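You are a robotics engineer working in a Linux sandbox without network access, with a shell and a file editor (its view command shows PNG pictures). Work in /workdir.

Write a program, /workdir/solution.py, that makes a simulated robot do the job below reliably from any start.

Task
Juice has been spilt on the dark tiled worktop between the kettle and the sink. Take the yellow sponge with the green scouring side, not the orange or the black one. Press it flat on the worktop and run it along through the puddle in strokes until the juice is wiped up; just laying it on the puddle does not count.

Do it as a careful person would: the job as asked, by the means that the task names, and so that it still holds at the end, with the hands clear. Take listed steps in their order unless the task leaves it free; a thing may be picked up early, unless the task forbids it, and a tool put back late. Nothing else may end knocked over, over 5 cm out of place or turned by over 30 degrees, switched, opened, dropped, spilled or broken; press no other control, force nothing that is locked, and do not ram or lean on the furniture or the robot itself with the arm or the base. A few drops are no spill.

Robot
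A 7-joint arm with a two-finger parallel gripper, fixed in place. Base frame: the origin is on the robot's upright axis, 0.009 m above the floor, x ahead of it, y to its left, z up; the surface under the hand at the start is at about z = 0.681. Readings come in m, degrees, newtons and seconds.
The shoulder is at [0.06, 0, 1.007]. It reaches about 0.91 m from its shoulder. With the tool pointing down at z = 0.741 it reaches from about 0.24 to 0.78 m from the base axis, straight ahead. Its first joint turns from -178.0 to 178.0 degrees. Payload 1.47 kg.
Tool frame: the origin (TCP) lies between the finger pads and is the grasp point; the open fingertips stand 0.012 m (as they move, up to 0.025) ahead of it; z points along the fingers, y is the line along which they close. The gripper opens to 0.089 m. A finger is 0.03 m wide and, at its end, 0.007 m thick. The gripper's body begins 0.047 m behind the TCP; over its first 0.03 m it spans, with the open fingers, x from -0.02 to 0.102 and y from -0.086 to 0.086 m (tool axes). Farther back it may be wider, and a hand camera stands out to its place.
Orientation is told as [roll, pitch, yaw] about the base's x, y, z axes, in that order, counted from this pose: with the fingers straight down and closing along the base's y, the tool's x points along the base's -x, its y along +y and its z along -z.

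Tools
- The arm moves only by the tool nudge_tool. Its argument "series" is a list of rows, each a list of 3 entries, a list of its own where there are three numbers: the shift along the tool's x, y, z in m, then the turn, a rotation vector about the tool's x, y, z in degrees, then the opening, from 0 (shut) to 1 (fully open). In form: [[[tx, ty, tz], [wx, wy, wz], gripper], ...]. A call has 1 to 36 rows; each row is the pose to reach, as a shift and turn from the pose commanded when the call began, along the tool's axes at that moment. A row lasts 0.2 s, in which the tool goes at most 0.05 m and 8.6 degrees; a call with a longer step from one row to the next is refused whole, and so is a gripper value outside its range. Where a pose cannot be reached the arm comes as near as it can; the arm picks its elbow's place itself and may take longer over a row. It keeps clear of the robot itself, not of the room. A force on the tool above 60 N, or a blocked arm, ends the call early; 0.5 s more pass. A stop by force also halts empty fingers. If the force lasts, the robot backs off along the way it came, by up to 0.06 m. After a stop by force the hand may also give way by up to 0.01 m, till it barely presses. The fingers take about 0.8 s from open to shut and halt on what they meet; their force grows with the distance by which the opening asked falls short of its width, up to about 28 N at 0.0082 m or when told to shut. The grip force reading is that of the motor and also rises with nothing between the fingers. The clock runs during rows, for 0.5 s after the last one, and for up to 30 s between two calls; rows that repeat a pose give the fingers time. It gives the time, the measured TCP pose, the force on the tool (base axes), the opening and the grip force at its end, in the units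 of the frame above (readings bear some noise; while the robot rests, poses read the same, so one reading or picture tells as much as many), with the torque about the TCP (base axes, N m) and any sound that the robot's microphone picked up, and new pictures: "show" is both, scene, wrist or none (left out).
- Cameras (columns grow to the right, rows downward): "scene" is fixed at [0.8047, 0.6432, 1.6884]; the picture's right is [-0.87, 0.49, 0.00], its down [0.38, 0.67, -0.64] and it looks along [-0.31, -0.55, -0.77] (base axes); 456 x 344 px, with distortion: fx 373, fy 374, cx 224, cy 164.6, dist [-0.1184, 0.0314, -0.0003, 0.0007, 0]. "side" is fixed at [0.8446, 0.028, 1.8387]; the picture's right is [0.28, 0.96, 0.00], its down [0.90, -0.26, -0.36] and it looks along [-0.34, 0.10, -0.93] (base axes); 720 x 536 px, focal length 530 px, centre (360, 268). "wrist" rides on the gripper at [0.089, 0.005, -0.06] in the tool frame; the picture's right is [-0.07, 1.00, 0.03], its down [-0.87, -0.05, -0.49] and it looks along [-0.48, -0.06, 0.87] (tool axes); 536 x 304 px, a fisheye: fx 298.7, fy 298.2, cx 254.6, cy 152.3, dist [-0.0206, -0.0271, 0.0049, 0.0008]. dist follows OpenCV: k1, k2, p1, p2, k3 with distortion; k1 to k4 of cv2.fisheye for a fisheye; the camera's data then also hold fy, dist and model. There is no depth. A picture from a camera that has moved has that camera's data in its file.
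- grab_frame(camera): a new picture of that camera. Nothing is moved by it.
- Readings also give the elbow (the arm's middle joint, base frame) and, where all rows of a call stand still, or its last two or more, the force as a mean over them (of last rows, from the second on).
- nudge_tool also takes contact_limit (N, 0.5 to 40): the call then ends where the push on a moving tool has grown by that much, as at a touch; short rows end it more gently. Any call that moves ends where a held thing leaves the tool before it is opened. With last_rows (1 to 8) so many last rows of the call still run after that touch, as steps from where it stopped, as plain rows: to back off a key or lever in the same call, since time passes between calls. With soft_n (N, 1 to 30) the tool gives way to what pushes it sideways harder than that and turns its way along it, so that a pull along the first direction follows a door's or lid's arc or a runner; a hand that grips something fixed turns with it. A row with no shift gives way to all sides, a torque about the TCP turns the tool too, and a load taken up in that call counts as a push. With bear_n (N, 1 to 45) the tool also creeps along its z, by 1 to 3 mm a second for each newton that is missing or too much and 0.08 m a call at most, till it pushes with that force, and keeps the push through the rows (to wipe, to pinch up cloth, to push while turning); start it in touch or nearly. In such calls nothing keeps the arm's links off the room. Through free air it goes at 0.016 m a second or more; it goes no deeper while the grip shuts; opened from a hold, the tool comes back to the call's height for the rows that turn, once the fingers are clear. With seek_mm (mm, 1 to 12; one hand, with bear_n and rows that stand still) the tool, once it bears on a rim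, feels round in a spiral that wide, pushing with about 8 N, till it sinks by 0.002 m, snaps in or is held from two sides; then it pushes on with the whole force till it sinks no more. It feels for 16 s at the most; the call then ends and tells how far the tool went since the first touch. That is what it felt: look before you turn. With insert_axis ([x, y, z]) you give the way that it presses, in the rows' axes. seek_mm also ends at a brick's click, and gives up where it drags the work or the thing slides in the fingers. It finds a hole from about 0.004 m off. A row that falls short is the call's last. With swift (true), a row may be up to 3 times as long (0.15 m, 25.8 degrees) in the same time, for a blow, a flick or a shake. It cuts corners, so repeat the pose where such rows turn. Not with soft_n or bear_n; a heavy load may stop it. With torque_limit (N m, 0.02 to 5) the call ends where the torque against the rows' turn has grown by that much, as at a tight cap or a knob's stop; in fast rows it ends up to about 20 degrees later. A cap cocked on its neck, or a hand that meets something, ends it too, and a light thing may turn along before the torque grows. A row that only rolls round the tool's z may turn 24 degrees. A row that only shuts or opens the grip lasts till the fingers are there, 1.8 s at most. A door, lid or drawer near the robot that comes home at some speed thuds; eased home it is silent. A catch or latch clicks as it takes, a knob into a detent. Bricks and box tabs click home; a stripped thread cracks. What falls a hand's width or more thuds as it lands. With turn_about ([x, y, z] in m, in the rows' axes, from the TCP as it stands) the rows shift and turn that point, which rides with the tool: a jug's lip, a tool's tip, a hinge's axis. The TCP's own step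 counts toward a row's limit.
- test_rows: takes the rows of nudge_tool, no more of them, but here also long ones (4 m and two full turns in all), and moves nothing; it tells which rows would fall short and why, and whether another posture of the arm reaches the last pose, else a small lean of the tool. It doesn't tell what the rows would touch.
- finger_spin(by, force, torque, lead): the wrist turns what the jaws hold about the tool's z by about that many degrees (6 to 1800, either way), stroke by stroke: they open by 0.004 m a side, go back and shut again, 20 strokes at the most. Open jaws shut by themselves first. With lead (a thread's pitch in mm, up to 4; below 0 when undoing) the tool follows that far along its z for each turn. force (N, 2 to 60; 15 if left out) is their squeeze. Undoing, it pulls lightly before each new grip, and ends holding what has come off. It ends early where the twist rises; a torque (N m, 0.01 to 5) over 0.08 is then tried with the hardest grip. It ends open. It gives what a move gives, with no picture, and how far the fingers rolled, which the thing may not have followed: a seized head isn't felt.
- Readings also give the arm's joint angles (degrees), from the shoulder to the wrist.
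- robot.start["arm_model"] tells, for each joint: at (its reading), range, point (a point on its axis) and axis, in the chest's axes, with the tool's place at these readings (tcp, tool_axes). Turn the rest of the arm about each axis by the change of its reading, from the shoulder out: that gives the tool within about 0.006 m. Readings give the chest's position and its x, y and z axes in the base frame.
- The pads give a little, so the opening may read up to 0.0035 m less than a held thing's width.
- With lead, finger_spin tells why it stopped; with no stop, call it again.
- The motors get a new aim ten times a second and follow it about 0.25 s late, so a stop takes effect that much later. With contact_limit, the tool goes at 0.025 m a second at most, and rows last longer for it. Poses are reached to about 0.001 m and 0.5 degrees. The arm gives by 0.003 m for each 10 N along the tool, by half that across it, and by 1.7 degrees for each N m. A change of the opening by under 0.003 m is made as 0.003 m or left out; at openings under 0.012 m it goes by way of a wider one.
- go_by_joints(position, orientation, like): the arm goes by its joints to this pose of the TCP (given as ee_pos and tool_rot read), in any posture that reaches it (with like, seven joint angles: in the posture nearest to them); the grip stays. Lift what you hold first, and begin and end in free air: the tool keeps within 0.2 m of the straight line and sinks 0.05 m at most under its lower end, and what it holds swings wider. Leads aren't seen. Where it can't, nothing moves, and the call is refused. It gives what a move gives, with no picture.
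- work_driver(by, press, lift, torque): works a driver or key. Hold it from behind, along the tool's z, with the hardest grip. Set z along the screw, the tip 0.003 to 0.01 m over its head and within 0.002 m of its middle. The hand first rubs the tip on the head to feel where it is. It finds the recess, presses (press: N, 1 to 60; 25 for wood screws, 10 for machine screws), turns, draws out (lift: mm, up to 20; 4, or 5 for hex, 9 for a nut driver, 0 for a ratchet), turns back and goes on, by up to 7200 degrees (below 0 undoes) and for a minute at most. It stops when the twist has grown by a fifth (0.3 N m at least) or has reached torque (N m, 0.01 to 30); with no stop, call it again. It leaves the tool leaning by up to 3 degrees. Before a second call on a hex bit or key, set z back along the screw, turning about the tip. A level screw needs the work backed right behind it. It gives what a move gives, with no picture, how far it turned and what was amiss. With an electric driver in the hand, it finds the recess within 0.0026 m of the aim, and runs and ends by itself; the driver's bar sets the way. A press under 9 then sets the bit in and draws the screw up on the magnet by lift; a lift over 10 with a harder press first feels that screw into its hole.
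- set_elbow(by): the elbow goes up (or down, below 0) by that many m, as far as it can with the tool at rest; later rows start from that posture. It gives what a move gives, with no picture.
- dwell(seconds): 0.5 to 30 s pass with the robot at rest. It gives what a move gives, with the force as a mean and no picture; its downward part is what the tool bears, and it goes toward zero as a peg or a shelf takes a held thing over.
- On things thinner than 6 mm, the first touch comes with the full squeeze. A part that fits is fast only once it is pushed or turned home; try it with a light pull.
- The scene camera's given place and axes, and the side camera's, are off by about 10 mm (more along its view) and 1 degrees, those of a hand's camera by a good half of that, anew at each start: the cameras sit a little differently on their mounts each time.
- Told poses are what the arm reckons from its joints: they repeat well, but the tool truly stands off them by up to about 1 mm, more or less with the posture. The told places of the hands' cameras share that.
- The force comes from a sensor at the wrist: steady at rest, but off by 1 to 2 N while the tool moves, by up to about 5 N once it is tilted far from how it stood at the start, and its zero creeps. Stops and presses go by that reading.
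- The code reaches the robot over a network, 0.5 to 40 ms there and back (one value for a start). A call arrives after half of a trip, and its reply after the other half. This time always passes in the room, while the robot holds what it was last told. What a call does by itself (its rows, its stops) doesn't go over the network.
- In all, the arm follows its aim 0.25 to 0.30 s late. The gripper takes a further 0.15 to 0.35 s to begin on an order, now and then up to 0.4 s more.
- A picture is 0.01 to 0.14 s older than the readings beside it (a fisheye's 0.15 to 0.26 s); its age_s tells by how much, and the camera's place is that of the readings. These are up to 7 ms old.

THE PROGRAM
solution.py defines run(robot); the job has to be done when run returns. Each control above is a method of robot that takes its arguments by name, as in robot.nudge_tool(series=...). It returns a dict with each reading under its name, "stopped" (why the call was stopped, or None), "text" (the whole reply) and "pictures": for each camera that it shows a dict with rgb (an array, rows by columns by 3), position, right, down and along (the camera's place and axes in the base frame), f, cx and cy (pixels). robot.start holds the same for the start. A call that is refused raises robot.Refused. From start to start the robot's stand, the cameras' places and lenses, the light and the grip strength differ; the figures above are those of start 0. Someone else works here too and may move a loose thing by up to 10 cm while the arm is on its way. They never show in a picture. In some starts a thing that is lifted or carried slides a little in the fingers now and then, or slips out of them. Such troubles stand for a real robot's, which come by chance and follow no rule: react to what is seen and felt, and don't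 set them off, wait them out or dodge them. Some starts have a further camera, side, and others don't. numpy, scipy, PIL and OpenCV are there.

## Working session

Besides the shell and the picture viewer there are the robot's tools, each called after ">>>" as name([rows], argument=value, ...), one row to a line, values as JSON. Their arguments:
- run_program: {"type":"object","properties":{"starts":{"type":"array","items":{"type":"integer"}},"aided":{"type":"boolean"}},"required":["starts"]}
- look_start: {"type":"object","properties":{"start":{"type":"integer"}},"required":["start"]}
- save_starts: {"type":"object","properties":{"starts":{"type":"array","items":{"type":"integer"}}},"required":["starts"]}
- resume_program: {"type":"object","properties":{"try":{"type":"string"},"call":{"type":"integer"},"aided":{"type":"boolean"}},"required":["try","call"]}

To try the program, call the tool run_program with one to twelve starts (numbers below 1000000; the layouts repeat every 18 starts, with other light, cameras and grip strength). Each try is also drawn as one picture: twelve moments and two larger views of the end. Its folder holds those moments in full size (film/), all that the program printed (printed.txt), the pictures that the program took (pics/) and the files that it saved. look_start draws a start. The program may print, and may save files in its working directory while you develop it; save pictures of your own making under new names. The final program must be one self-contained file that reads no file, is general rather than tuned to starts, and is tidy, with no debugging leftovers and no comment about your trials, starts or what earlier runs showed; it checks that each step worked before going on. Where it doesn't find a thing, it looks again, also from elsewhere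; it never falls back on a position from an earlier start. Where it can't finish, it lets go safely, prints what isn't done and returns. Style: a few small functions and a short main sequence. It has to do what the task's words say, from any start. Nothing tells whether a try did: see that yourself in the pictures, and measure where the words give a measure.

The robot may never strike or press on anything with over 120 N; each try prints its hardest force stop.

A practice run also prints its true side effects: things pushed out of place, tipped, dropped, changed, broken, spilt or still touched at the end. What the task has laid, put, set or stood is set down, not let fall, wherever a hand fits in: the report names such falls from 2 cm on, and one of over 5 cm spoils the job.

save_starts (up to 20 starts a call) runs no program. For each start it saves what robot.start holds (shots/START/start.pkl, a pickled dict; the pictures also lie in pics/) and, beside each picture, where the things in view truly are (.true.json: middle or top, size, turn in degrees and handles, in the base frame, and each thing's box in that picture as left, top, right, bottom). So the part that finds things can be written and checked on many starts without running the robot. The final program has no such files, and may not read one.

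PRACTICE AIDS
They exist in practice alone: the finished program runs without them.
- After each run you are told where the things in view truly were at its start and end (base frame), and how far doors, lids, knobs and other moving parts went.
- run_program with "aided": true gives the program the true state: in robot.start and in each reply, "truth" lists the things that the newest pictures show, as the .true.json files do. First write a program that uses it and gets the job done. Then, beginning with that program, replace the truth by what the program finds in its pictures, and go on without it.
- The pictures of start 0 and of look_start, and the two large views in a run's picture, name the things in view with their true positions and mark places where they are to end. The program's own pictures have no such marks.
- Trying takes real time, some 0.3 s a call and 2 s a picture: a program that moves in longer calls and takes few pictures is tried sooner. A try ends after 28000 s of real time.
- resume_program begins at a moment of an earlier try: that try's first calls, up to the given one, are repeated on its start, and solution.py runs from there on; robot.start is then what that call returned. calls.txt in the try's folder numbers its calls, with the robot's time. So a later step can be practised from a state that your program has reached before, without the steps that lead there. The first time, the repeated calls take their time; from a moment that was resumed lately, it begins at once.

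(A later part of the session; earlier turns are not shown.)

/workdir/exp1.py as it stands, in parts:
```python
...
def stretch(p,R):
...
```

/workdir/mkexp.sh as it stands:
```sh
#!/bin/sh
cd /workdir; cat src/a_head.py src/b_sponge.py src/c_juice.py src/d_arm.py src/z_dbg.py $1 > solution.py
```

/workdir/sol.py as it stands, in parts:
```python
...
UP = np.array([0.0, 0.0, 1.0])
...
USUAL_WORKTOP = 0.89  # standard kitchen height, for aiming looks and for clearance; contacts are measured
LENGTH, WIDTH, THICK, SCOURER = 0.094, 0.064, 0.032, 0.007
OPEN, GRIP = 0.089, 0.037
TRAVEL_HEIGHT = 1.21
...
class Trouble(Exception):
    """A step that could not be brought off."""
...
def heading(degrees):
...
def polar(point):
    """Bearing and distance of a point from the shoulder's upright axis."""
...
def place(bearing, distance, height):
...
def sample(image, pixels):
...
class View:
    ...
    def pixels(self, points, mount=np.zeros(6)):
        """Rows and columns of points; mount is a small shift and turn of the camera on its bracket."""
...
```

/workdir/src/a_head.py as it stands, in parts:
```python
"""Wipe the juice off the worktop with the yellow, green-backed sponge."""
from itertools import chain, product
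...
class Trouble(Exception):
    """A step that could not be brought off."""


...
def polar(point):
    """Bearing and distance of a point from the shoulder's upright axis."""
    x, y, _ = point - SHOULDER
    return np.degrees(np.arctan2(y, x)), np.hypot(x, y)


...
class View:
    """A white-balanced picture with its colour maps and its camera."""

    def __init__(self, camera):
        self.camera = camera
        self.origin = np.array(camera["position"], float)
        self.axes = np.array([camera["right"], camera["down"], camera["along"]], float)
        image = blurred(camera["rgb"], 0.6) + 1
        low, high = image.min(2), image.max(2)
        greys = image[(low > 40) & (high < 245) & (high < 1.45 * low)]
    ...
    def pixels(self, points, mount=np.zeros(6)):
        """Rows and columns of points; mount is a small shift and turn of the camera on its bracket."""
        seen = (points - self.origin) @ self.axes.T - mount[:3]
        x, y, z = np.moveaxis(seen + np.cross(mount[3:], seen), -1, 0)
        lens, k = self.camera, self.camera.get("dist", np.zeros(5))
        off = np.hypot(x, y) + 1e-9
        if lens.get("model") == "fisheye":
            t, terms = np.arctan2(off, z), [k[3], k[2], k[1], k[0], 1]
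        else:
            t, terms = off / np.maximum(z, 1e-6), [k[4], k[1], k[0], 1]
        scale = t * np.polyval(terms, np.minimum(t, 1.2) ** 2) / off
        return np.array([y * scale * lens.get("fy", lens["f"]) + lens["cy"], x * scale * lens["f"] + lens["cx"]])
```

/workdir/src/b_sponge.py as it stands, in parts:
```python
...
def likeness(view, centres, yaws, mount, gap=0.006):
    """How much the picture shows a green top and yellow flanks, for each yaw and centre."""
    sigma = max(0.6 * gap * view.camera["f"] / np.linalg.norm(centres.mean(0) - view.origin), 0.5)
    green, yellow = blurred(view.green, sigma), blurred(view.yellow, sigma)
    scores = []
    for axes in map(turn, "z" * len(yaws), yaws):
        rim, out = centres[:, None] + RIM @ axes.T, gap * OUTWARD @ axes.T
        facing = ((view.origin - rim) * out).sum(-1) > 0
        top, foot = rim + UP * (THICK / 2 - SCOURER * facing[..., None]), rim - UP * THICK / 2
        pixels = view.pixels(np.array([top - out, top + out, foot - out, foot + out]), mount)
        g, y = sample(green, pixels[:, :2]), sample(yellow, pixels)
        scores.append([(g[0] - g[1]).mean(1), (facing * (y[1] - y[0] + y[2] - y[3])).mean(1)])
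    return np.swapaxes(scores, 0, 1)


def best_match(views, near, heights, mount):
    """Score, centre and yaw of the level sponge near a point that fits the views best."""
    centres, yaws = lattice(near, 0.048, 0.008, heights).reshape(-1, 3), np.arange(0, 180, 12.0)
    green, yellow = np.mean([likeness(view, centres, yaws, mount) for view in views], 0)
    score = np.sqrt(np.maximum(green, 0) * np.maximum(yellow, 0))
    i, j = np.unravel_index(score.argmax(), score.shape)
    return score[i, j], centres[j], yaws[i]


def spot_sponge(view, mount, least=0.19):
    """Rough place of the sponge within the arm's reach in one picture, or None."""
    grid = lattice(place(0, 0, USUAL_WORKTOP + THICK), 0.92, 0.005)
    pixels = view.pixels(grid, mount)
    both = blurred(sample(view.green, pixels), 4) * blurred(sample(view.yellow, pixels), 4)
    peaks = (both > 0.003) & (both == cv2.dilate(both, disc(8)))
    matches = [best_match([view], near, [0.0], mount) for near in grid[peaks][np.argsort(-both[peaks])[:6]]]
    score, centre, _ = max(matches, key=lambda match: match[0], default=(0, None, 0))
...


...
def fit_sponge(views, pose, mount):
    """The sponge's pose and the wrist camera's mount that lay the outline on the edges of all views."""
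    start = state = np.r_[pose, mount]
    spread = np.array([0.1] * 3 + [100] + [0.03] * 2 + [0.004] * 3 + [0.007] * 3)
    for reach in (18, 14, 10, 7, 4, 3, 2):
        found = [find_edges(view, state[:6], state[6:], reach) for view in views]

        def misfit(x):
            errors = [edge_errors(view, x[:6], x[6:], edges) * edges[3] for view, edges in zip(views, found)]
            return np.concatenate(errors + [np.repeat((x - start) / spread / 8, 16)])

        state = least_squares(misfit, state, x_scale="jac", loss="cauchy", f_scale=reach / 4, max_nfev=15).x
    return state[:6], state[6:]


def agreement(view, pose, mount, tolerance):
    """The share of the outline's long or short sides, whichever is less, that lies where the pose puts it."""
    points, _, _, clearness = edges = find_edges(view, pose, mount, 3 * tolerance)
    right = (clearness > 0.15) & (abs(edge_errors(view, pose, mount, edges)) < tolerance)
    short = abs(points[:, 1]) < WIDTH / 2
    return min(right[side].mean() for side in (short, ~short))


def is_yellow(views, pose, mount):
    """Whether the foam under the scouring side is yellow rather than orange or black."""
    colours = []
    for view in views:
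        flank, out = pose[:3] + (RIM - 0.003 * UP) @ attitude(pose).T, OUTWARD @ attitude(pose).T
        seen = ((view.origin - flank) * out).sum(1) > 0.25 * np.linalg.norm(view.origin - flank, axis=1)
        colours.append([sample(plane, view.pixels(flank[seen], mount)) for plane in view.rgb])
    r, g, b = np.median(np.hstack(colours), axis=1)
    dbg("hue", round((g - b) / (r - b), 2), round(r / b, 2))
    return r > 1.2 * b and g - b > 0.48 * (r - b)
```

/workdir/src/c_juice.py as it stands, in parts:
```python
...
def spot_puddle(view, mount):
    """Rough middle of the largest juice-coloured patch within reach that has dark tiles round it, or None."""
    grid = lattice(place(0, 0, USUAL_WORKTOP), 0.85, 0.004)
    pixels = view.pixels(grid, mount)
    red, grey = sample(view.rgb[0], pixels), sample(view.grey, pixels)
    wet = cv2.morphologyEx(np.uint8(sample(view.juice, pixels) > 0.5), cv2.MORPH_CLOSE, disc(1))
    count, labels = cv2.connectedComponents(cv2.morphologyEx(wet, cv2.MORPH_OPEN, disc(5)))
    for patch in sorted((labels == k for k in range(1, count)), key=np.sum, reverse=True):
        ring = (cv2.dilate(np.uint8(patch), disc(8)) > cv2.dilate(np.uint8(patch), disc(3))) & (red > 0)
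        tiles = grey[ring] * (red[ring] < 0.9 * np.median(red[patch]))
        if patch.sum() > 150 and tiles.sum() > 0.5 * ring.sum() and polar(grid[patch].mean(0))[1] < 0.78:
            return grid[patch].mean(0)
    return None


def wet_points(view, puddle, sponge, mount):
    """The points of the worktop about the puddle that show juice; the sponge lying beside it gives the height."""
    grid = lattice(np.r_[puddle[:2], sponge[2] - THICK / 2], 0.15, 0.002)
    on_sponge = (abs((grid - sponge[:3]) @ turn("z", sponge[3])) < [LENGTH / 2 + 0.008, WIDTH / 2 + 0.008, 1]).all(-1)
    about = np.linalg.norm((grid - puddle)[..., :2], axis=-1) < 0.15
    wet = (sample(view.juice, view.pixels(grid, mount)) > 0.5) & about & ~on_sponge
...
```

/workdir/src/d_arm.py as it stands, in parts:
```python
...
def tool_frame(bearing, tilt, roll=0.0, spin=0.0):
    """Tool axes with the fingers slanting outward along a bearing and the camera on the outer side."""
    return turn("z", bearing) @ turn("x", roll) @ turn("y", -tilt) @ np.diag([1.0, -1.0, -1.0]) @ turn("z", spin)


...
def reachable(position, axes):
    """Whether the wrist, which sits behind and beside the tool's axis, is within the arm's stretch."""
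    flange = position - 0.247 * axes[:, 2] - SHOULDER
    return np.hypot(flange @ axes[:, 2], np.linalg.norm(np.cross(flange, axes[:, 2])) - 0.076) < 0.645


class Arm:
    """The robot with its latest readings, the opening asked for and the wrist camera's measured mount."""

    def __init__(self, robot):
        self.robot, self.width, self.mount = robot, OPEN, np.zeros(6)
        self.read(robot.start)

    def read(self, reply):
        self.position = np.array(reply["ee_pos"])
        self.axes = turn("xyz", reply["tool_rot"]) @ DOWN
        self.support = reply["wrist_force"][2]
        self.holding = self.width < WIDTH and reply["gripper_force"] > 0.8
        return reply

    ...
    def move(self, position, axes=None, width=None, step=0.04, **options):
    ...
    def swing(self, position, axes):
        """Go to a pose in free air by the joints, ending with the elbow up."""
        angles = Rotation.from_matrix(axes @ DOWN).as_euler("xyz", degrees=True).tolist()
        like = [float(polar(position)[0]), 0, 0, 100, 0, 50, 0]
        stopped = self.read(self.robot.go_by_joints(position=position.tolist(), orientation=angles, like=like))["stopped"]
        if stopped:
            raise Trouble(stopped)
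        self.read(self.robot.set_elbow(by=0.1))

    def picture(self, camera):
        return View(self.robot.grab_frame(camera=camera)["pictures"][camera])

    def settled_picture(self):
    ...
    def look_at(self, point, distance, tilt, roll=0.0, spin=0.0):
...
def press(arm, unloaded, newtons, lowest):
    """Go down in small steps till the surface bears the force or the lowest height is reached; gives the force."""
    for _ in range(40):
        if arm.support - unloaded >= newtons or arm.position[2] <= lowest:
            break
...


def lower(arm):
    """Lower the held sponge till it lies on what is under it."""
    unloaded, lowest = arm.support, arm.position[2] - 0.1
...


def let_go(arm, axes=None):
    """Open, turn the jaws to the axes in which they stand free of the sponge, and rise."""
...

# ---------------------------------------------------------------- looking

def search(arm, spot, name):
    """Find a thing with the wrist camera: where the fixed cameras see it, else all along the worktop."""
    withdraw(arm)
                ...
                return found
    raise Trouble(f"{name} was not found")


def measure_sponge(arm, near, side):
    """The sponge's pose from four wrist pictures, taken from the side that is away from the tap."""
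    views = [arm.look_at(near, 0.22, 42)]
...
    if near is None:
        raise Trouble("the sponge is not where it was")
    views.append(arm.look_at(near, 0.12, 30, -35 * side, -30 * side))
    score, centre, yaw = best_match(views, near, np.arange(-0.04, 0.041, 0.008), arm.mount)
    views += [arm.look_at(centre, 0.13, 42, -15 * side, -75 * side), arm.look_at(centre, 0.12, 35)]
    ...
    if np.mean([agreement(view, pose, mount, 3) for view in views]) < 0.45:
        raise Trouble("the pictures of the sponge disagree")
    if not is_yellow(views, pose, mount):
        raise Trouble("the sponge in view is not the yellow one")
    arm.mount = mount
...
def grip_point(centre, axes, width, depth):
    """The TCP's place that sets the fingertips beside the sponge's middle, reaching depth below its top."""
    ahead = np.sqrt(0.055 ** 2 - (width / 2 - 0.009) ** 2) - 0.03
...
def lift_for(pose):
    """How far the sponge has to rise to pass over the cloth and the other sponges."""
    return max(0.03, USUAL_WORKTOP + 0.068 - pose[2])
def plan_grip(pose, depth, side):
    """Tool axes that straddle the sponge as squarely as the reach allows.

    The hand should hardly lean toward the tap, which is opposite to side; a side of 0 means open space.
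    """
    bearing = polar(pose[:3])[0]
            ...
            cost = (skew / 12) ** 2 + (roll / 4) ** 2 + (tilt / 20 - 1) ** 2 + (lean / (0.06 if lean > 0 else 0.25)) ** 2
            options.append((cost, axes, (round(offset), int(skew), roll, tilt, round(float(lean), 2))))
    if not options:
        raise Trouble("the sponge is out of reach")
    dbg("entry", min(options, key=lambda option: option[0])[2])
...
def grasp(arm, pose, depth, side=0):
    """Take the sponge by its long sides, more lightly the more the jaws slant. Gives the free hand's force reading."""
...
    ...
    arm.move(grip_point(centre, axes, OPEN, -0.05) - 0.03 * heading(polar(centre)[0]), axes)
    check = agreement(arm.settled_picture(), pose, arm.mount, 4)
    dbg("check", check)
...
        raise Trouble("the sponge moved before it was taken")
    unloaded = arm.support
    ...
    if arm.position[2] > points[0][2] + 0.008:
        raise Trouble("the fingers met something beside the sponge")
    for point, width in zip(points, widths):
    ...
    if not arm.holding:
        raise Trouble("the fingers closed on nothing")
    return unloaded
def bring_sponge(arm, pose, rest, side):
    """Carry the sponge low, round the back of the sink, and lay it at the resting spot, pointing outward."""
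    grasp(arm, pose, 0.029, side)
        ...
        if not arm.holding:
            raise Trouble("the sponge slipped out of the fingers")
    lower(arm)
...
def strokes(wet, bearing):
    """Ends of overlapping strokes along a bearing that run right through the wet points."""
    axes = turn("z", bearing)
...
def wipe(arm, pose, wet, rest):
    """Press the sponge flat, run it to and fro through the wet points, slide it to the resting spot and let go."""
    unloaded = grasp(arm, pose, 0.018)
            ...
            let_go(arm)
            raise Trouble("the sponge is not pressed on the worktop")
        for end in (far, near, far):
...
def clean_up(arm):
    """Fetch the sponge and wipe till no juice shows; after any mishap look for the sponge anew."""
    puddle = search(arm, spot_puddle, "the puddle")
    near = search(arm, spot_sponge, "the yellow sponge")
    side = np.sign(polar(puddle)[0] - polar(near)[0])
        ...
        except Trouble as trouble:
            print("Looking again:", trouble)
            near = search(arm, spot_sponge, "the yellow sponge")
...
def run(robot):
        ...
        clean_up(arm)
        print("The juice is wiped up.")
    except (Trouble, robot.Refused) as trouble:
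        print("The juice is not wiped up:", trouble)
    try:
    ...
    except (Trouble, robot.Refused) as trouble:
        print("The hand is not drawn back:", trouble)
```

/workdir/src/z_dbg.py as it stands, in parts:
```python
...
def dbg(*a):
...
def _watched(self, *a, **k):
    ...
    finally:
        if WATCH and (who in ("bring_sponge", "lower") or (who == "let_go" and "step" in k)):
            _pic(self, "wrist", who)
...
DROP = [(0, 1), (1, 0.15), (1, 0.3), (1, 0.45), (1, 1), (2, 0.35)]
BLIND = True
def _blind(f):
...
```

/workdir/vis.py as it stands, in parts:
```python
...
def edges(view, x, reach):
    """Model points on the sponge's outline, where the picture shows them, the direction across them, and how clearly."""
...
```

```bash
cd /workdir && python3 - <<'EOF'
def sub(f,a,b):
    s=open(f).read(); assert s.count(a)==1,(f,a,s.count(a)); open(f,'w').write(s.replace(a,b))
import re
D='src/d_arm.py'; B='src/b_sponge.py'
for f in (D,B):
    s=open(f).read(); open(f,'w').write(re.sub(r'^ *dbg\(.*\n','',s,flags=re.M))
sub(B,'0.48 * (r - b)','0.5 * (r - b)')
sub(D,'options.append((cost, axes, (round(offset), int(skew), roll, tilt, round(float(lean), 2))))','options.append((cost, axes))')
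sub(D,'''    check = agreement(arm.settled_picture(), pose, arm.mount, 4)
    if check < 0.3:''','''    if agreement(arm.settled_picture(), pose, arm.mount, 4) < 0.3:''')
s=open(D).read()
a,b=s.index('def let_go('),s.index('# ---------------------------------------------------------------- looking')
s=s[:a]+'''def sponge_at_fingers(arm):
    view = arm.settled_picture()
    between = arm.position + np.outer(np.linspace(-0.02, 0.02, 9), arm.axes[:, 1])
    return sample(view.green + view.yellow * (1 - view.juice), view.pixels(between)).mean() > 0.5


def let_go(arm, axes=None):
    """Open, turn the jaws to the given axes and back off; a sponge that clings is stripped off on the worktop."""
    arm.move(arm.position, width=OPEN)
    arm.move(arm.position + 0.004 * UP, axes)
    above = arm.position + 0.04 * UP
    for _ in range(3):
        arm.move(above, step=0.02)
        arm.move(above - 0.05 * heading(polar(above)[0]), step=0.02)
        if not sponge_at_fingers(arm):
            return
        arm.move(above, step=0.02)
        arm.move(above - 0.08 * UP, step=0.005, contact_limit=3)
    raise Trouble("the sponge clings to the fingers")


def withdraw(arm):
    """Put down what is held and bring the hand up and in, over the height of the tap."""
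    if arm.holding:
        lower(arm)
        let_go(arm)
    elif arm.width < WIDTH or arm.position[2] < USUAL_WORKTOP + 0.1:
        arm.move(arm.position, width=OPEN)
        arm.move(arm.position + 0.045 * UP, step=0.02)
    bearing, distance = polar(arm.position)
    arm.move(place(bearing, min(distance, 0.58), TRAVEL_HEIGHT), width=OPEN)


'''+s[b:]
s=s.replace('view.green + view.yellow * (1 - view.juice)','view.green')
open(D,'w').write(s)
sub(D,'''def measure_sponge(arm, near, side):''','''def measure_sponge(arm, expected, side):''')
sub(D,'''    views = [arm.look_at(near, 0.22, 42)]''','''    views = [arm.look_at(expected, 0.22, 42)]''')
sub(D,'''    if near is None:
        raise Trouble("the sponge is not''','''    if near is None or np.linalg.norm(near - expected) > 0.15:
        raise Trouble("the sponge is not''')
sub(D,'score, centre, yaw = best_match(views','_, centre, yaw = best_match(views')
open('src/z_dbg.py','a').write('''
def _wrap(name, say):
    f = globals()[name]
    def g(*a, **k):
        r = f(*a, **k); dbg(*say(r, *a)); return r
    globals()[name] = g
_wrap("fit_sponge", lambda r, views, *a: ("fit", 0, r[0].round(4).tolist(), r[1].round(4).tolist(), [round(float(agreement(v, *r, 3)), 2) for v in views]))
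_wrap("wet_points", lambda r, *a: ("wet", len(r)))
_wrap("sponge_at_fingers", lambda r, *a: ("cling", r))
''')
sub('src/z_dbg.py','BLIND = True','BLIND = False')
sub('src/z_dbg.py',' or (who == "let_go" and "step" in k)','')
EOF
cat > e3.py <<'EOF'

DROP=[]
def run(robot):
    arm = Arm(robot); arm.width = GRIP
    let_go(arm, tool_frame(polar(arm.position)[0], 25))
    clean_up(arm); withdraw(arm)
EOF
./build.sh; ./mkexp.sh e3.py; python3 -c "import solution"
```

```text
(no output)
```

>>> resume_program(try="015_start10", call=87, aided=true)

```text
start 10: the program ran to its end; ended at 219 s after 96 calls; force stops 0; side effects: none; picture: runs/019_start10/film.png
truly, at the start (base frame, m): sponge middle [0.66, -0.532, 0.931]; tap spout middle [0.456, -0.613, 1.14], turned to -14.0 degrees (shut 0.0, open 60.0)
truly, at the end (base frame, m): sponge middle [0.776, -0.178, 0.899]
truly, parts that move: tap spout turns from 0 (shut) to 60 (open) degrees: -14 at the start, -14 to -14 on the way, -14 at the end; hot tap lever turns from 0 (shut) to 90 (open) degrees: 0 at the start, 0 to 0 on the way, 0 at the end; cold tap lever turns from 0 (shut) to 90 (open) degrees: 0 at the start, 0 to 0 on the way, 0 at the end; soap dispenser pump slides from 0 (shut) to 13 (open) mm: -0 at the start, -0 to -0 on the way, -0 at the end; china cupboard right drawer slides from 0 (shut) to 390 (open) mm: 58.9 at the start, 58.9 to 58.9 on the way, 58.9 at the end
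```

```bash
cd /workdir && head -20 runs/019*/out.txt | cut -c1-200; python3 orange.py 015
```

```text
__init__ 94.6 b-14.1 r0.724 z0.9236 [-10, 36, -5, 82, 5, 38, -2] [-0.7, 0.1, 3.9] 0.04 8.6  
let_go 96.0 b-14.1 r0.724 z0.9230 [-10, 36, -5, 82, 6, 37, -3] [-0.5, 0.3, 0.8] 0.0889 0.0  
let_go 96.7 b-14.1 r0.724 z0.9262 [-10, 36, -6, 83, 5, 37, -3] [-0.8, -0.1, 0.8] 0.0889 0.0  
let_go 97.9 b-14.1 r0.723 z0.9664 [-10, 34, -6, 79, 5, 42, -2] [-0.7, 0.3, 0.9] 0.0889 0.0  
let_go 99.1 b-14.2 r0.674 z0.9659 [-9, 23, -6, 96, 4, 36, -2] [-0.3, 0.2, 1.0] 0.0889 0.0  
let_go/g/sponge_at_fingers/settled 100.1 b-14.2 r0.674 z0.9658 [-9, 23, -6, 95, 4, 37, -2] [-0.4, 0.1, 0.9] 0.0889 0.1  
   pic 0 wrist [([0.72, -0.179, 0.944], 0.02, 164), ([0.63, -0.544, 0.899], 0.015, 134)]
cling True
let_go 101.4 b-14.1 r0.724 z0.9664 [-10, 34, -6, 79, 5, 42, -2] [-0.5, 0.1, 1.4] 0.0889 0.1  
let_go 105.1 b-14.1 r0.724 z0.9014 [-10, 38, -5, 84, 5, 34, -3] [-0.1, 0.3, 2.1] 0.0889 0.2 stopped in row 16: the force on the tool changed by as much as was asked; the commanded pose now lies on the
let_go 106.5 b-14.1 r0.723 z0.9656 [-10, 34, -6, 80, 5, 42, -2] [-0.3, 0.2, 0.7] 0.0889 0.0  
let_go 107.7 b-14.1 r0.673 z0.9666 [-9, 23, -6, 96, 4, 36, -2] [-0.7, 0.7, 1.3] 0.0889 0.0  
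let_go/g/sponge_at_fingers/settled 108.7 b-14.1 r0.674 z0.9665 [-9, 23, -6, 95, 4, 37, -2] [-0.3, 0.5, 1.2] 0.0889 0.1  
   pic 1 wrist [([0.767, -0.189, 0.899], 0.016, 166), ([0.63, -0.544, 0.899], 0.015, 134)]
cling False
search/withdraw 109.6 b-14.1 r0.674 z0.9666 [-9, 23, -6, 95, 4, 37, -2] [-0.4, 0.1, 1.1] 0.0889 0.0  
search/withdraw 110.8 b-14.1 r0.673 z1.0113 [-9, 21, -6, 91, 4, 43, -2] [-0.5, 0.4, 1.1] 0.0889 0.0  
search/withdraw 113.4 b-14.1 r0.580 z1.2099 [-8, 4, -7, 81, 1, 70, 0] [-0.2, 0.1, 1.0] 0.0889 0.0  
search/swing 115.6 b0.0 r0.540 z1.2108 [0, -16, 0, 112, 0, 42, 0] [-0.9, 0.3, 1.6] 0.0889 0.0  
search/swing 116.5 b0.0 r0.540 z1.2106 [0, -16, 0, 112, 0, 42, 0] [-0.6, 0.3, 1.5] 0.0889 0.0  
015_start10 orange moved 14 mm -11 deg held top [0.018, 0.026, 0.027, 0.028, 0.028, 0.027, 0.027]Traceback (most recent call last):
  File "/workdir/orange.py", line 3, in <module>
    L=pickle.load(open(d+'/log.pkl','rb')); t0=sorted(L[7]['truth'],key=lambda t:-t[0][2]); y=np.array(t0[0][0]); o=min(t0[1:],key=lambda t:np.linalg.norm(np.array(t[0])-y))
                                                                                                                    ~~~^^^^^^^^^^^^^^^^^^^^^^^^^^^^^^^^^^^^^^^^^^^^^^^^^^^^^^
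ValueError: min() iterable argument is empty
```

```bash
cd /workdir && cat src/a_head.py src/b_sponge.py src/c_juice.py src/d_arm.py > before_tidy.py && cat > final.py <<'EOF'
"""Wipe the juice off the worktop with the yellow, green-backed sponge."""
from itertools import chain, product

import cv2
import numpy as np
from scipy.ndimage import map_coordinates
from scipy.optimize import least_squares
from scipy.spatial.transform import Rotation

UP = np.array([0.0, 0.0, 1.0])
FINGERS_DOWN = np.diag([-1.0, 1.0, -1.0])
SHOULDER = np.array([0.06, 0.0, 1.007])
AS_TOLD = np.zeros(6)  # a camera that sits on its mount without shift or turn
USUAL_WORKTOP = 0.89  # standard kitchen height, for aiming looks and for clearance; contacts are measured
TRAVEL_HEIGHT = USUAL_WORKTOP + 0.32
LENGTH, WIDTH, THICK, SCOURER = 0.094, 0.064, 0.032, 0.007  # the sponge and its green layer
OPEN, GRIP = 0.089, 0.037
CARRYING_DEPTH, WIPING_DEPTH = 0.029, 0.018  # of the fingertips below the sponge's top
WIPING_FORCE, LANE = 7.0, 0.03
ROUNDS = 10


class Trouble(Exception):
    """A step that could not be brought off."""


# ---------------------------------------------------------------- geometry

def turn(axis, degrees):
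    return Rotation.from_euler(axis, degrees, degrees=True).as_matrix()


def heading(degrees):
    return turn("z", degrees)[:, 0]


def polar(point):
    """Bearing and distance of a point from the shoulder's upright axis."""
    x, y, _ = point - SHOULDER
    return np.degrees(np.arctan2(y, x)), np.hypot(x, y)


def place(bearing, distance, height):
    return SHOULDER * [1, 1, 0] + distance * heading(bearing) + height * UP


def acute(degrees):
    return (degrees + 90) % 180 - 90


def lattice(centre, span, pitch, heights=(0.0,)):
    steps = np.arange(-span, span + pitch / 2, pitch)
    return (centre + np.stack(np.meshgrid(steps, steps, heights), -1)).squeeze()


# ---------------------------------------------------------------- pictures

def ramp(x, low, high):
    return np.clip((x - low) / (high - low), 0, 1)


def blurred(image, sigma):
    return cv2.GaussianBlur(image.astype(np.float32), (0, 0), sigma)


def disc(radius):
    return cv2.getStructuringElement(cv2.MORPH_ELLIPSE, (2 * radius + 1,) * 2)


def sample(image, pixels):
    return map_coordinates(image, pixels, order=1)


class View:
    """A white-balanced picture with its colour maps and its camera."""

    def __init__(self, camera):
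        self.camera = camera
        self.origin = np.array(camera["position"], float)
        self.axes = np.array([camera["right"], camera["down"], camera["along"]], float)
        image = blurred(camera["rgb"], 0.6) + 1
        low, high = image.min(2), image.max(2)
        greys = image[(low > 40) & (high < 245) & (high < 1.45 * low)]
        if len(greys):
            image /= np.median(greys / greys.mean(1, keepdims=True), 0)
        r, g, b = self.rgb = image.transpose(2, 0, 1)
        warm = ramp(r / b, 1.15, 1.35) * ramp(r - b, 12, 24)
        self.juice = warm * ramp(g / r, 0.5, 0.6) * ramp(r / g, 1.0, 1.08) * ramp(g / b, 1.04, 1.14)
        self.yellow = ramp(g / r, 0.68, 0.82) * ramp(r / g, 0.8, 0.95) * ramp(g / b, 1.15, 1.45) * ramp(r, 50, 90)
        self.green = ramp(g / np.maximum(r, b), 1.05, 1.3) * ramp(g, 15, 30)
        self.grey = ramp(self.rgb.min(0) / self.rgb.max(0), 0.7, 0.85)

    def pixels(self, points, mount):
        """Rows and columns of points; mount is a small shift and turn of the camera on its bracket."""
        seen = (points - self.origin) @ self.axes.T - mount[:3]
        x, y, z = np.moveaxis(seen + np.cross(mount[3:], seen), -1, 0)
        lens, k = self.camera, self.camera.get("dist", np.zeros(5))
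        off = np.hypot(x, y) + 1e-9
        if lens.get("model") == "fisheye":
            t, terms = np.arctan2(off, z), [k[3], k[2], k[1], k[0], 1]
        else:
            t, terms = off / np.maximum(z, 1e-6), [k[4], k[1], k[0], 1]
        scale = t * np.polyval(terms, np.minimum(t, 1.2) ** 2) / off
        return np.array([y * scale * lens.get("fy", lens["f"]) + lens["cy"], x * scale * lens["f"] + lens["cx"]])


# ---------------------------------------------------------------- finding the sponge

RIM, OUTWARD = np.array(
    [((x, s * WIDTH / 2, 0), (0, s, 0)) for s in (1, -1) for x in np.linspace(-0.036, 0.036, 9)]
    + [((s * LENGTH / 2, y, 0), (s, 0, 0)) for s in (1, -1) for y in np.linspace(-0.021, 0.021, 6)]
).transpose(1, 0, 2)


def likeness(view, centres, yaws, mount, gap=0.006):
    """How much the picture shows a green top and yellow flanks, for each yaw and centre."""
    sigma = max(0.6 * gap * view.camera["f"] / np.linalg.norm(centres.mean(0) - view.origin), 0.5)
    green, yellow = blurred(view.green, sigma), blurred(view.yellow, sigma)
    scores = []
    for axes in (turn("z", yaw) for yaw in yaws):
        rim, out = centres[:, None] + RIM @ axes.T, gap * OUTWARD @ axes.T
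        facing = ((view.origin - rim) * out).sum(-1) > 0
        top, foot = rim + UP * (THICK / 2 - SCOURER * facing[..., None]), rim - UP * THICK / 2
        pixels = view.pixels(np.array([top - out, top + out, foot - out, foot + out]), mount)
        g, y = sample(green, pixels[:, :2]), sample(yellow, pixels)
        scores.append([(g[0] - g[1]).mean(1), (facing * (y[1] - y[0] + y[2] - y[3])).mean(1)])
    return np.swapaxes(scores, 0, 1)


def best_match(views, near, heights, mount):
    """Score, centre and yaw of the level sponge near a point that fits the views best."""
    centres, yaws = lattice(near, 0.048, 0.008, heights).reshape(-1, 3), np.arange(0, 180, 12.0)
    green, yellow = np.mean([likeness(view, centres, yaws, mount) for view in views], 0)
    score = np.sqrt(np.maximum(green, 0) * np.maximum(yellow, 0))
    i, j = np.unravel_index(score.argmax(), score.shape)
    return score[i, j], centres[j], yaws[i]


def spot_sponge(view, mount, least=0.19):
    """Rough place of the sponge within the arm's reach in one picture, or None."""
    grid = lattice(place(0, 0, USUAL_WORKTOP + THICK), 0.92, 0.005)
    pixels = view.pixels(grid, mount)
    both = blurred(sample(view.green, pixels), 4) * blurred(sample(view.yellow, pixels), 4)
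    peaks = (both > 0.003) & (both == cv2.dilate(both, disc(8)))
    matches = [best_match([view], near, [0.0], mount) for near in grid[peaks][np.argsort(-both[peaks])[:6]]]
    score, centre, _ = max(matches, key=lambda match: match[0], default=(0, None, 0))
    return centre if score > least else None


def attitude(pose):
    """Axes of a sponge whose pose is its centre, yaw and two tilts."""
    return Rotation.from_rotvec([pose[4], pose[5], 0]).as_matrix() @ turn("z", pose[3])


def outline(view, pose):
    """The points in sight on the scourer's edge and the foam's foot, their outward ways, and which are the foot."""
    eye = (view.origin - pose[:3]) @ attitude(pose) - RIM
    facing = (eye * OUTWARD).sum(1) / np.linalg.norm(eye, axis=1)
    top = RIM + UP * (THICK / 2 - np.where(facing > 0, SCOURER, 0.001))[:, None]
    foot = RIM - UP * (THICK / 2 - 0.002)
    shown = np.r_[(facing > 0.1) | (facing < -0.03), facing > 0.1]
    return np.r_[top, foot][shown], np.r_[OUTWARD, OUTWARD][shown], np.flatnonzero(shown) >= len(RIM)


def find_edges(view, pose, mount, reach):
    """Points of the outline, the picture's edge within reach of each, its normal and its clearness."""
    points, out, is_foot = outline(view, pose)
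    at, outside, onward = (view.pixels(pose[:3] + (points + 0.001 * way) @ attitude(pose).T, mount)
                           for way in (0, out, np.cross(UP, out)))
    along = (onward - at) / np.linalg.norm(onward - at, axis=0)
    across = along[::-1] * [[1], [-1]]
    across *= np.sign((across * (outside - at)).sum(0))
    steps = np.arange(-reach - 3, reach + 3.1, 0.25)
    lines, offsets = at[..., None] + across[..., None] * steps, steps[12:-12]
    colour = np.mean([[sample(plane, lines + k * along[..., None]) for plane in view.rgb] for k in (-2, 0, 2)], 0)
    slope = np.linalg.norm(colour[..., 15:-9] - colour[..., 9:-15], axis=0) * (colour[0].min(1, keepdims=True) > 0)
    own = np.where(is_foot[:, None], sample(view.yellow, lines), sample(view.green, lines))
    clear = slope * own[:, :-24] * (1.15 - own[:, 24:]) * np.exp(-0.5 * (offsets / reach) ** 2)
    best = (slope * (abs(offsets - offsets[clear.argmax(1), None]) <= 1.5)).argmax(1)
    return points, at + across * offsets[best], across, ramp(clear.max(1), 1, 12)


def edge_errors(view, pose, mount, edges):
    points, pixels, across, _ = edges
    return ((view.pixels(pose[:3] + points @ attitude(pose).T, mount) - pixels) * across).sum(0)


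def fit_sponge(views, pose, mount):
    """The sponge's pose and the wrist camera's mount that lay the outline on the edges of all views."""
    start = state = np.r_[pose, mount]
    spread = np.array([0.1] * 3 + [100] + [0.03] * 2 + [0.004] * 3 + [0.007] * 3)

    def misfit(x, found):
        errors = [edge_errors(view, x[:6], x[6:], edges) * edges[3] for view, edges in zip(views, found)]
        return np.concatenate(errors + [np.repeat((x - start) / spread / 8, 16)])

    for reach in (18, 14, 10, 7, 4, 3, 2):
        found = [find_edges(view, state[:6], state[6:], reach) for view in views]
        state = least_squares(misfit, state, args=(found,), x_scale="jac", loss="cauchy", f_scale=reach / 4,
                              max_nfev=15).x
    return state[:6], state[6:]


def agreement(view, pose, mount, tolerance):
    """The share of the outline's long or short sides, whichever is less, that lies where the pose puts it."""
    points, _, _, clearness = edges = find_edges(view, pose, mount, 3 * tolerance)
    right = (clearness > 0.15) & (abs(edge_errors(view, pose, mount, edges)) < tolerance)
    short = abs(points[:, 1]) < WIDTH / 2
    return min(right[side].mean() for side in (short, ~short))


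def is_yellow(views, pose, mount):
    """Whether the foam under the scouring side is yellow rather than orange or black."""
    flank, out = pose[:3] + (RIM - 0.003 * UP) @ attitude(pose).T, OUTWARD @ attitude(pose).T
    colours = []
    for view in views:
        seen = ((view.origin - flank) * out).sum(1) > 0.25 * np.linalg.norm(view.origin - flank, axis=1)
        colours.append([sample(plane, view.pixels(flank[seen], mount)) for plane in view.rgb])
    r, g, b = np.median(np.hstack(colours), axis=1)
    return r > 1.2 * b and g - b > 0.5 * (r - b)


# ---------------------------------------------------------------- finding the juice

def spot_puddle(view, mount):
    """Rough middle of the largest juice-coloured patch within reach that has dark tiles round it, or None."""
    grid = lattice(place(0, 0, USUAL_WORKTOP), 0.85, 0.004)
    pixels = view.pixels(grid, mount)
    red, grey = sample(view.rgb[0], pixels), sample(view.grey, pixels)
    wet = cv2.morphologyEx(np.uint8(sample(view.juice, pixels) > 0.5), cv2.MORPH_CLOSE, disc(1))
    count, labels = cv2.connectedComponents(cv2.morphologyEx(wet, cv2.MORPH_OPEN, disc(5)))
    for patch in sorted((labels == k for k in range(1, count)), key=np.sum, reverse=True):
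        ring = (cv2.dilate(np.uint8(patch), disc(8)) > cv2.dilate(np.uint8(patch), disc(3))) & (red > 0)
        tiles = grey[ring] * (red[ring] < 0.9 * np.median(red[patch]))
        if patch.sum() > 150 and tiles.sum() > 0.5 * ring.sum() and polar(grid[patch].mean(0))[1] < 0.78:
            return grid[patch].mean(0)
    return None


def wet_points(view, puddle, sponge, mount):
    """The points of the worktop about the puddle that show juice; the sponge lying beside it gives the height."""
    grid = lattice(np.r_[puddle[:2], sponge[2] - THICK / 2], 0.15, 0.002)
    from_sponge = abs((grid - sponge[:3]) @ turn("z", sponge[3]))[..., :2] - [LENGTH / 2, WIDTH / 2]
    about = np.linalg.norm((grid - puddle)[..., :2], axis=-1) < 0.15
    wet = (sample(view.juice, view.pixels(grid, mount)) > 0.5) & about & (from_sponge.max(-1) > 0.008)
    return grid[cv2.morphologyEx(np.uint8(wet), cv2.MORPH_OPEN, disc(2)) > 0]


# ---------------------------------------------------------------- the arm

def tool_frame(bearing, tilt, roll=0.0, spin=0.0):
    """Tool axes with the fingers slanting outward along a bearing and the camera on the outer side."""
    return turn("z", bearing) @ turn("x", roll) @ turn("y", -tilt) @ FINGERS_DOWN @ turn("z", 180 + spin)


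def reachable(position, axes):
    """Whether the wrist, which sits behind and beside the tool's axis, is within the arm's stretch."""
    flange = position - 0.247 * axes[:, 2] - SHOULDER
    return np.hypot(flange @ axes[:, 2], np.linalg.norm(np.cross(flange, axes[:, 2])) - 0.076) < 0.645


class Arm:
    """The robot with its latest readings, the opening asked for and the wrist camera's measured mount."""

    def __init__(self, robot):
        self.robot, self.width, self.mount = robot, OPEN, AS_TOLD
        self.read(robot.start)

    def read(self, reply, may_stop=False):
        self.position = np.array(reply["ee_pos"])
        self.axes = turn("xyz", reply["tool_rot"]) @ FINGERS_DOWN
        self.support = reply["wrist_force"][2]
        self.holding = self.width < WIDTH and reply["gripper_force"] > 0.8
        if reply.get("stopped") and not may_stop:
            raise Trouble(reply["stopped"])

    def move(self, position, axes=None, width=None, step=0.04, **options):
        """Go straight to a pose and opening. Only a move that feels its way may end early."""
        self.width = width or self.width
        shift = self.axes.T @ (position - self.position)
        twist = np.zeros(3) if axes is None else Rotation.from_matrix(self.axes.T @ axes).as_rotvec(degrees=True)
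        count = int(max(np.linalg.norm(shift) / step, np.linalg.norm(twist) / 7.5)) + 1
        shares = np.arange(1, min(count, 36) + 1) / count
        rows = [[(share * shift).tolist(), (share * twist).tolist(), self.width / OPEN] for share in shares]
        self.read(self.robot.nudge_tool(series=rows, **options), may_stop="contact_limit" in options)
        if len(rows) < count:
            self.move(position, axes, width, step, **options)

    def swing(self, position, axes):
        """Go to a pose in free air by the joints, ending with the elbow up."""
        angles = Rotation.from_matrix(axes @ FINGERS_DOWN).as_euler("xyz", degrees=True).tolist()
        like = [float(polar(position)[0]), 0, 0, 100, 0, 50, 0]
        self.read(self.robot.go_by_joints(position=position.tolist(), orientation=angles, like=like))
        self.read(self.robot.set_elbow(by=0.1), may_stop=True)

    def picture(self, camera):
        return View(self.robot.grab_frame(camera=camera)["pictures"][camera])

    def settled_picture(self):
        self.read(self.robot.dwell(seconds=0.5))
        return self.picture("wrist")

    def look_at(self, point, distance, tilt, roll=0.0, spin=0.0):
        axes = tool_frame(polar(point)[0], tilt, roll, spin)
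        self.move(point - distance * axes[:, 2], axes)
        return self.settled_picture()


# ---------------------------------------------------------------- putting down

def press(arm, unloaded, newtons, lowest):
    """Go down in small steps till the surface bears the force or the lowest height is reached; gives the force."""
    for _ in range(40):
        if arm.support - unloaded >= newtons or arm.position[2] <= lowest:
            break
        arm.move(arm.position - 0.002 * UP)
    return arm.support - unloaded


def lower(arm):
    """Lower the held sponge till it lies on what is under it."""
    unloaded, lowest = arm.support, arm.position[2] - 0.1
    arm.move(arm.position - 0.1 * UP, step=0.005, contact_limit=2.5)
    press(arm, unloaded, 2.5, lowest)


def sponge_at_fingers(arm):
    view = arm.settled_picture()
    between = arm.position + np.outer(np.linspace(-0.02, 0.02, 9), arm.axes[:, 1])
    return sample(view.green, view.pixels(between, arm.mount)).mean() > 0.5


def let_go(arm, axes=None):
    """Open, turn the jaws to the given axes and back off; a sponge that clings is stripped off on the worktop."""
    arm.move(arm.position, width=OPEN)
    arm.move(arm.position + 0.004 * UP, axes)
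    above = arm.position + 0.04 * UP
    for _ in range(3):
        arm.move(above, step=0.02)
        arm.move(above - 0.05 * heading(polar(above)[0]), step=0.02)
        if not sponge_at_fingers(arm):
            return
        arm.move(above, step=0.02)
        arm.move(above - 0.08 * UP, step=0.005, contact_limit=3)
    raise Trouble("the sponge clings to the fingers")


def withdraw(arm):
    """Put down what is held and bring the hand up and in, over the height of the tap."""
    if arm.holding:
        lower(arm)
        let_go(arm)
    elif arm.width < WIDTH or arm.position[2] < USUAL_WORKTOP + 0.1:
        arm.move(arm.position, width=OPEN)
        arm.move(arm.position + 0.045 * UP, step=0.02)
    bearing, distance = polar(arm.position)
    arm.move(place(bearing, min(distance, 0.58), TRAVEL_HEIGHT), width=OPEN)


# ---------------------------------------------------------------- looking

def search(arm, spot, name):
    """Find a thing with the wrist camera: where the fixed cameras see it, else all along the worktop."""
    withdraw(arm)
    hints = (spot(arm.picture(camera), AS_TOLD) for camera in arm.robot.start["pictures"] if camera != "wrist")
    sweep = (place(bearing, 0.76, 0) for bearing in (0, 35, 70, -35, -70))
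    for hint in chain(hints, sweep):
        if hint is not None:
            bearing, distance = polar(hint)
            arm.swing(place(bearing, np.clip(distance - 0.22, 0.45, 0.6), TRAVEL_HEIGHT), tool_frame(bearing, 42))
            found = spot(arm.settled_picture(), arm.mount)
            if found is not None:
                return found
    raise Trouble(f"{name} was not found")


def measure_sponge(arm, expected, side):
    """The sponge's pose from four wrist pictures, taken from the side that is away from the tap."""
    views = [arm.look_at(expected, 0.22, 42)]
    near = spot_sponge(views[0], arm.mount, least=0.12)
    if near is None or np.linalg.norm(near - expected) > 0.15:
        raise Trouble("the sponge is not where it was")
    views.append(arm.look_at(near, 0.12, 30, -35 * side, -30 * side))
    _, centre, yaw = best_match(views, near, np.arange(-0.04, 0.041, 0.008), arm.mount)
    views += [arm.look_at(centre, 0.13, 42, -15 * side, -75 * side), arm.look_at(centre, 0.12, 35)]
    pose, mount = fit_sponge(views, np.r_[centre, yaw, 0, 0], arm.mount)
    if np.mean([agreement(view, pose, mount, 3) for view in views]) < 0.45:
        raise Trouble("the pictures of the sponge disagree")
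    if not is_yellow(views, pose, mount):
        raise Trouble("the sponge in view is not the yellow one")
    arm.mount = mount
    return pose


# ---------------------------------------------------------------- taking the sponge

def grip_point(centre, axes, width, depth):
    """The TCP's place that sets the fingertips beside the sponge's middle, reaching depth below its top."""
    ahead = np.sqrt(0.055 ** 2 - (width / 2 - 0.009) ** 2) - 0.03  # the fingertips swing forward as they close
    corner = 0.015 * abs(axes[2, 0]) + (width / 2 + 0.007) * abs(axes[2, 1])
    return centre + UP * (THICK / 2 - depth + corner) - ahead * axes[:, 2]


def lift_for(pose):
    """How far the sponge has to rise to pass over the cloth and the other sponges."""
    return max(0.03, USUAL_WORKTOP + 0.068 - pose[2])


def plan_grip(pose, depth, side):
    """Tool axes that straddle the sponge as squarely as the reach allows.

    The hand should hardly lean toward the tap, which is opposite to side; a side of 0 means open space.
    """
    bearing = polar(pose[:3])[0]
    offset = acute(pose[3] - bearing)
    way, left, options = np.sign(offset), heading(bearing + 90), []
    for skew, roll, tilt in product(np.arange(0, min(abs(offset), 22) + 0.1, 2), range(0, 30, 2), range(14, 46, 2)):
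        axes = tool_frame(bearing + offset - way * skew, tilt, -way * roll)
        if reachable(grip_point(pose[:3], axes, OPEN, depth - lift_for(pose)), axes):
            lean = side * axes[:, 2] @ left
            cost = np.linalg.norm([skew / 12, roll / 4, tilt / 20 - 1, lean / (0.06 if lean > 0 else 0.25)])
            options.append((cost, axes))
    if not options:
        raise Trouble("the sponge is out of reach")
    return min(options, key=lambda option: option[0])[1]


def grasp(arm, pose, depth, side=0):
    """Take the sponge by its long sides, more lightly the more the jaws slant. Gives the free hand's force reading."""
    centre, axes = pose[:3], plan_grip(pose, depth, side)
    widths = np.linspace(WIDTH + 0.008, GRIP + 0.055 * abs(axes[2, 1]), 3)
    points = [grip_point(centre, axes, width, depth) for width in widths]
    arm.move(grip_point(centre, axes, OPEN, -0.05) - 0.03 * heading(polar(centre)[0]), axes)
    if agreement(arm.settled_picture(), pose, arm.mount, 4) < 0.3:
        raise Trouble("the sponge moved before it was taken")
    unloaded = arm.support
    arm.move(grip_point(centre, axes, OPEN, -0.005), axes, step=0.02)
    arm.move(points[0], axes, step=0.01, contact_limit=4)
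    if arm.position[2] > points[0][2] + 0.008:
        raise Trouble("the fingers met something beside the sponge")
    for point, width in zip(points, widths):
        arm.move(point, axes, width)
    arm.move(arm.position)
    if not arm.holding:
        raise Trouble("the fingers closed on nothing")
    return unloaded


def bring_sponge(arm, pose, rest, side):
    """Carry the sponge low, round the back of the sink, and lay it at the resting spot, pointing outward."""
    grasp(arm, pose, CARRYING_DEPTH, side)
    taken, (start, distance), end = arm.axes, polar(arm.position), polar(rest)[0]
    slant, height = np.degrees(np.arctan2(taken[1, 2], taken[0, 2])), arm.position[2] + lift_for(pose)
    laid = turn("z", end - slant - acute(pose[3] - slant)) @ taken
    path = [(place(start, distance, height), taken)]
    path += [(place(bearing, distance, height), turn("z", bearing - slant) @ taken)
             for bearing in np.linspace(start, end, 4)[1:]]
    path += [(np.r_[grip_point(rest, laid, GRIP, 0)[:2], height], laid)]
    for position, axes in path:
        arm.move(position, axes, step=0.02)
        if not arm.holding:
            raise Trouble("the sponge slipped out of the fingers")
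    lower(arm)
    let_go(arm, tool_frame(end, 25))


# ---------------------------------------------------------------- wiping

def strokes(wet, bearing):
    """Ends of overlapping strokes along a bearing that run right through the wet points."""
    axes = turn("z", bearing)
    along, across, height = (wet @ axes).T
    for lane in np.linspace(across.min(), across.max(), int(np.ptp(across) / LANE) + 2):
        within = along[abs(across - lane) < WIDTH / 2]
        if len(within):
            middle, half = (within.min() + within.max()) / 2, max(np.ptp(within) / 2 + 0.01, 0.05)
            yield axes @ [middle + half, lane, height[0]], axes @ [middle - half, lane, height[0]]


def wipe(arm, pose, wet, rest):
    """Press the sponge flat, run it to and fro through the wet points, slide it to the resting spot and let go."""
    unloaded = grasp(arm, pose, WIPING_DEPTH)
    bearing = polar(wet.mean(0))[0]
    axes = tool_frame(bearing, np.degrees(np.arccos(-arm.axes[2, 2])))
    lowest = grip_point(pose[:3], axes, GRIP, THICK - 0.005)[2]

    def slide(point):
        arm.move(np.r_[grip_point(point, axes, GRIP, 0)[:2], max(arm.position[2], lowest)], axes, step=0.02)

    for far, near in strokes(wet, bearing):
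        if press(arm, unloaded, WIPING_FORCE, lowest) < 2 or not arm.holding:
            let_go(arm)
            raise Trouble("the sponge is not pressed on the worktop")
        for end in (far, near, far):
            slide(end)
    slide(rest)
    arm.move(arm.position + 0.005 * UP)
    let_go(arm)


# ---------------------------------------------------------------- the job

def clean_up(arm):
    """Fetch the sponge and wipe till no juice shows; after any mishap look for the sponge anew."""
    puddle = search(arm, spot_puddle, "the puddle")
    near = search(arm, spot_sponge, "the yellow sponge")
    side = np.sign(polar(puddle)[0] - polar(near)[0])
    rest = puddle + turn("z", polar(puddle)[0]) @ [0.07, -0.155 * side, THICK / 2]
    for _ in range(ROUNDS):
        try:
            pose = measure_sponge(arm, near, side)
            if np.linalg.norm((pose[:3] - rest)[:2]) > 0.05:
                bring_sponge(arm, pose, rest, side)
            else:
                wet = wet_points(arm.look_at(puddle, 0.17, 28), puddle, pose, arm.mount)
                if not len(wet):
                    return
                wipe(arm, pose, wet, rest)
            near = rest
        except Trouble as trouble:
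            print("Looking again:", trouble)
            near = search(arm, spot_sponge, "the yellow sponge")
    raise Trouble(f"the worktop was not seen clean within {ROUNDS} rounds")


def run(robot):
    arm = Arm(robot)
    try:
        clean_up(arm)
        print("The juice is wiped up.")
    except (Trouble, robot.Refused) as trouble:
        print("The juice is not wiped up:", trouble)
    try:
        withdraw(arm)
    except (Trouble, robot.Refused) as trouble:
        print("The hand is not drawn back:", trouble)
EOF
cp final.py solution.py; awk 'length>120{print FILENAME": "FNR}' final.py; python3 -m pyflakes final.py 2>&1 | head; wc -l final.py
cat > t14.py <<'EOF'
import final as F, before_tidy as B, pickle, numpy as np, glob
for d in sorted(glob.glob('runs/014*'))[::3]:
    L=pickle.load(open(d+'/log.pkl','rb')); out=[]
    for M in (F,B):
        z=np.zeros(6); vs=[M.View(L[i]['cam']) for i in (4,5,6,7)]; n=M.spot_sponge(vs[0],z,0.12)
        sc,c,y=M.best_match(vs[:2],n,np.arange(-0.04,0.041,0.008),z); p,m=M.fit_sponge(vs,np.r_[c,y,0,0],z)
        P=M.spot_puddle(M.View(L[1]['cam']),z)
        out.append(np.r_[p,m,M.plan_grip(p,0.029,1).ravel(),M.is_yellow(vs,p,m),len(M.wet_points(M.View(L[13]['cam']),P,np.r_[P+[0.05,0.0011,0.016],20],m)),M.tool_frame(10,20,30,40).ravel()])
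    print(d,abs(out[0]-out[1]).max())
print({k:v for k,v in pickle.load(open('shots/0/start.pkl','rb')).items() if k=='stopped'})
EOF
python3 t14.py
```

```text
python3.13: No module named pyflakes
536 final.py
runs/014_start108 1.1102230246251565e-16
runs/014_start111 1.1102230246251565e-16
runs/014_start114 1.249000902703301e-16
runs/014_start117 1.249000902703301e-16
{'stopped': None}
```

```bash
python3 -c "
import random; random.seed(7)
s=[random.randrange(100,55000)*18+k for k in list(range(12,18))+list(range(12))+[3,5,6,0,2,16]+[5,6,3,7,9,13,14,15,17,12,1,10]]; print(s[:12]); print(s[12:24]); print(s[24:])"
```

```text
[383808, 179761, 467564, 769677, 58768, 87263, 970614, 633943, 112826, 433173, 689278, 70223]
[600396, 255067, 46034, 103185, 513352, 495101, 84207, 285701, 108798, 651834, 502580, 71530]
[977189, 668832, 147837, 265147, 745713, 741955, 689540, 74787, 682595, 692544, 469729, 60292]
```

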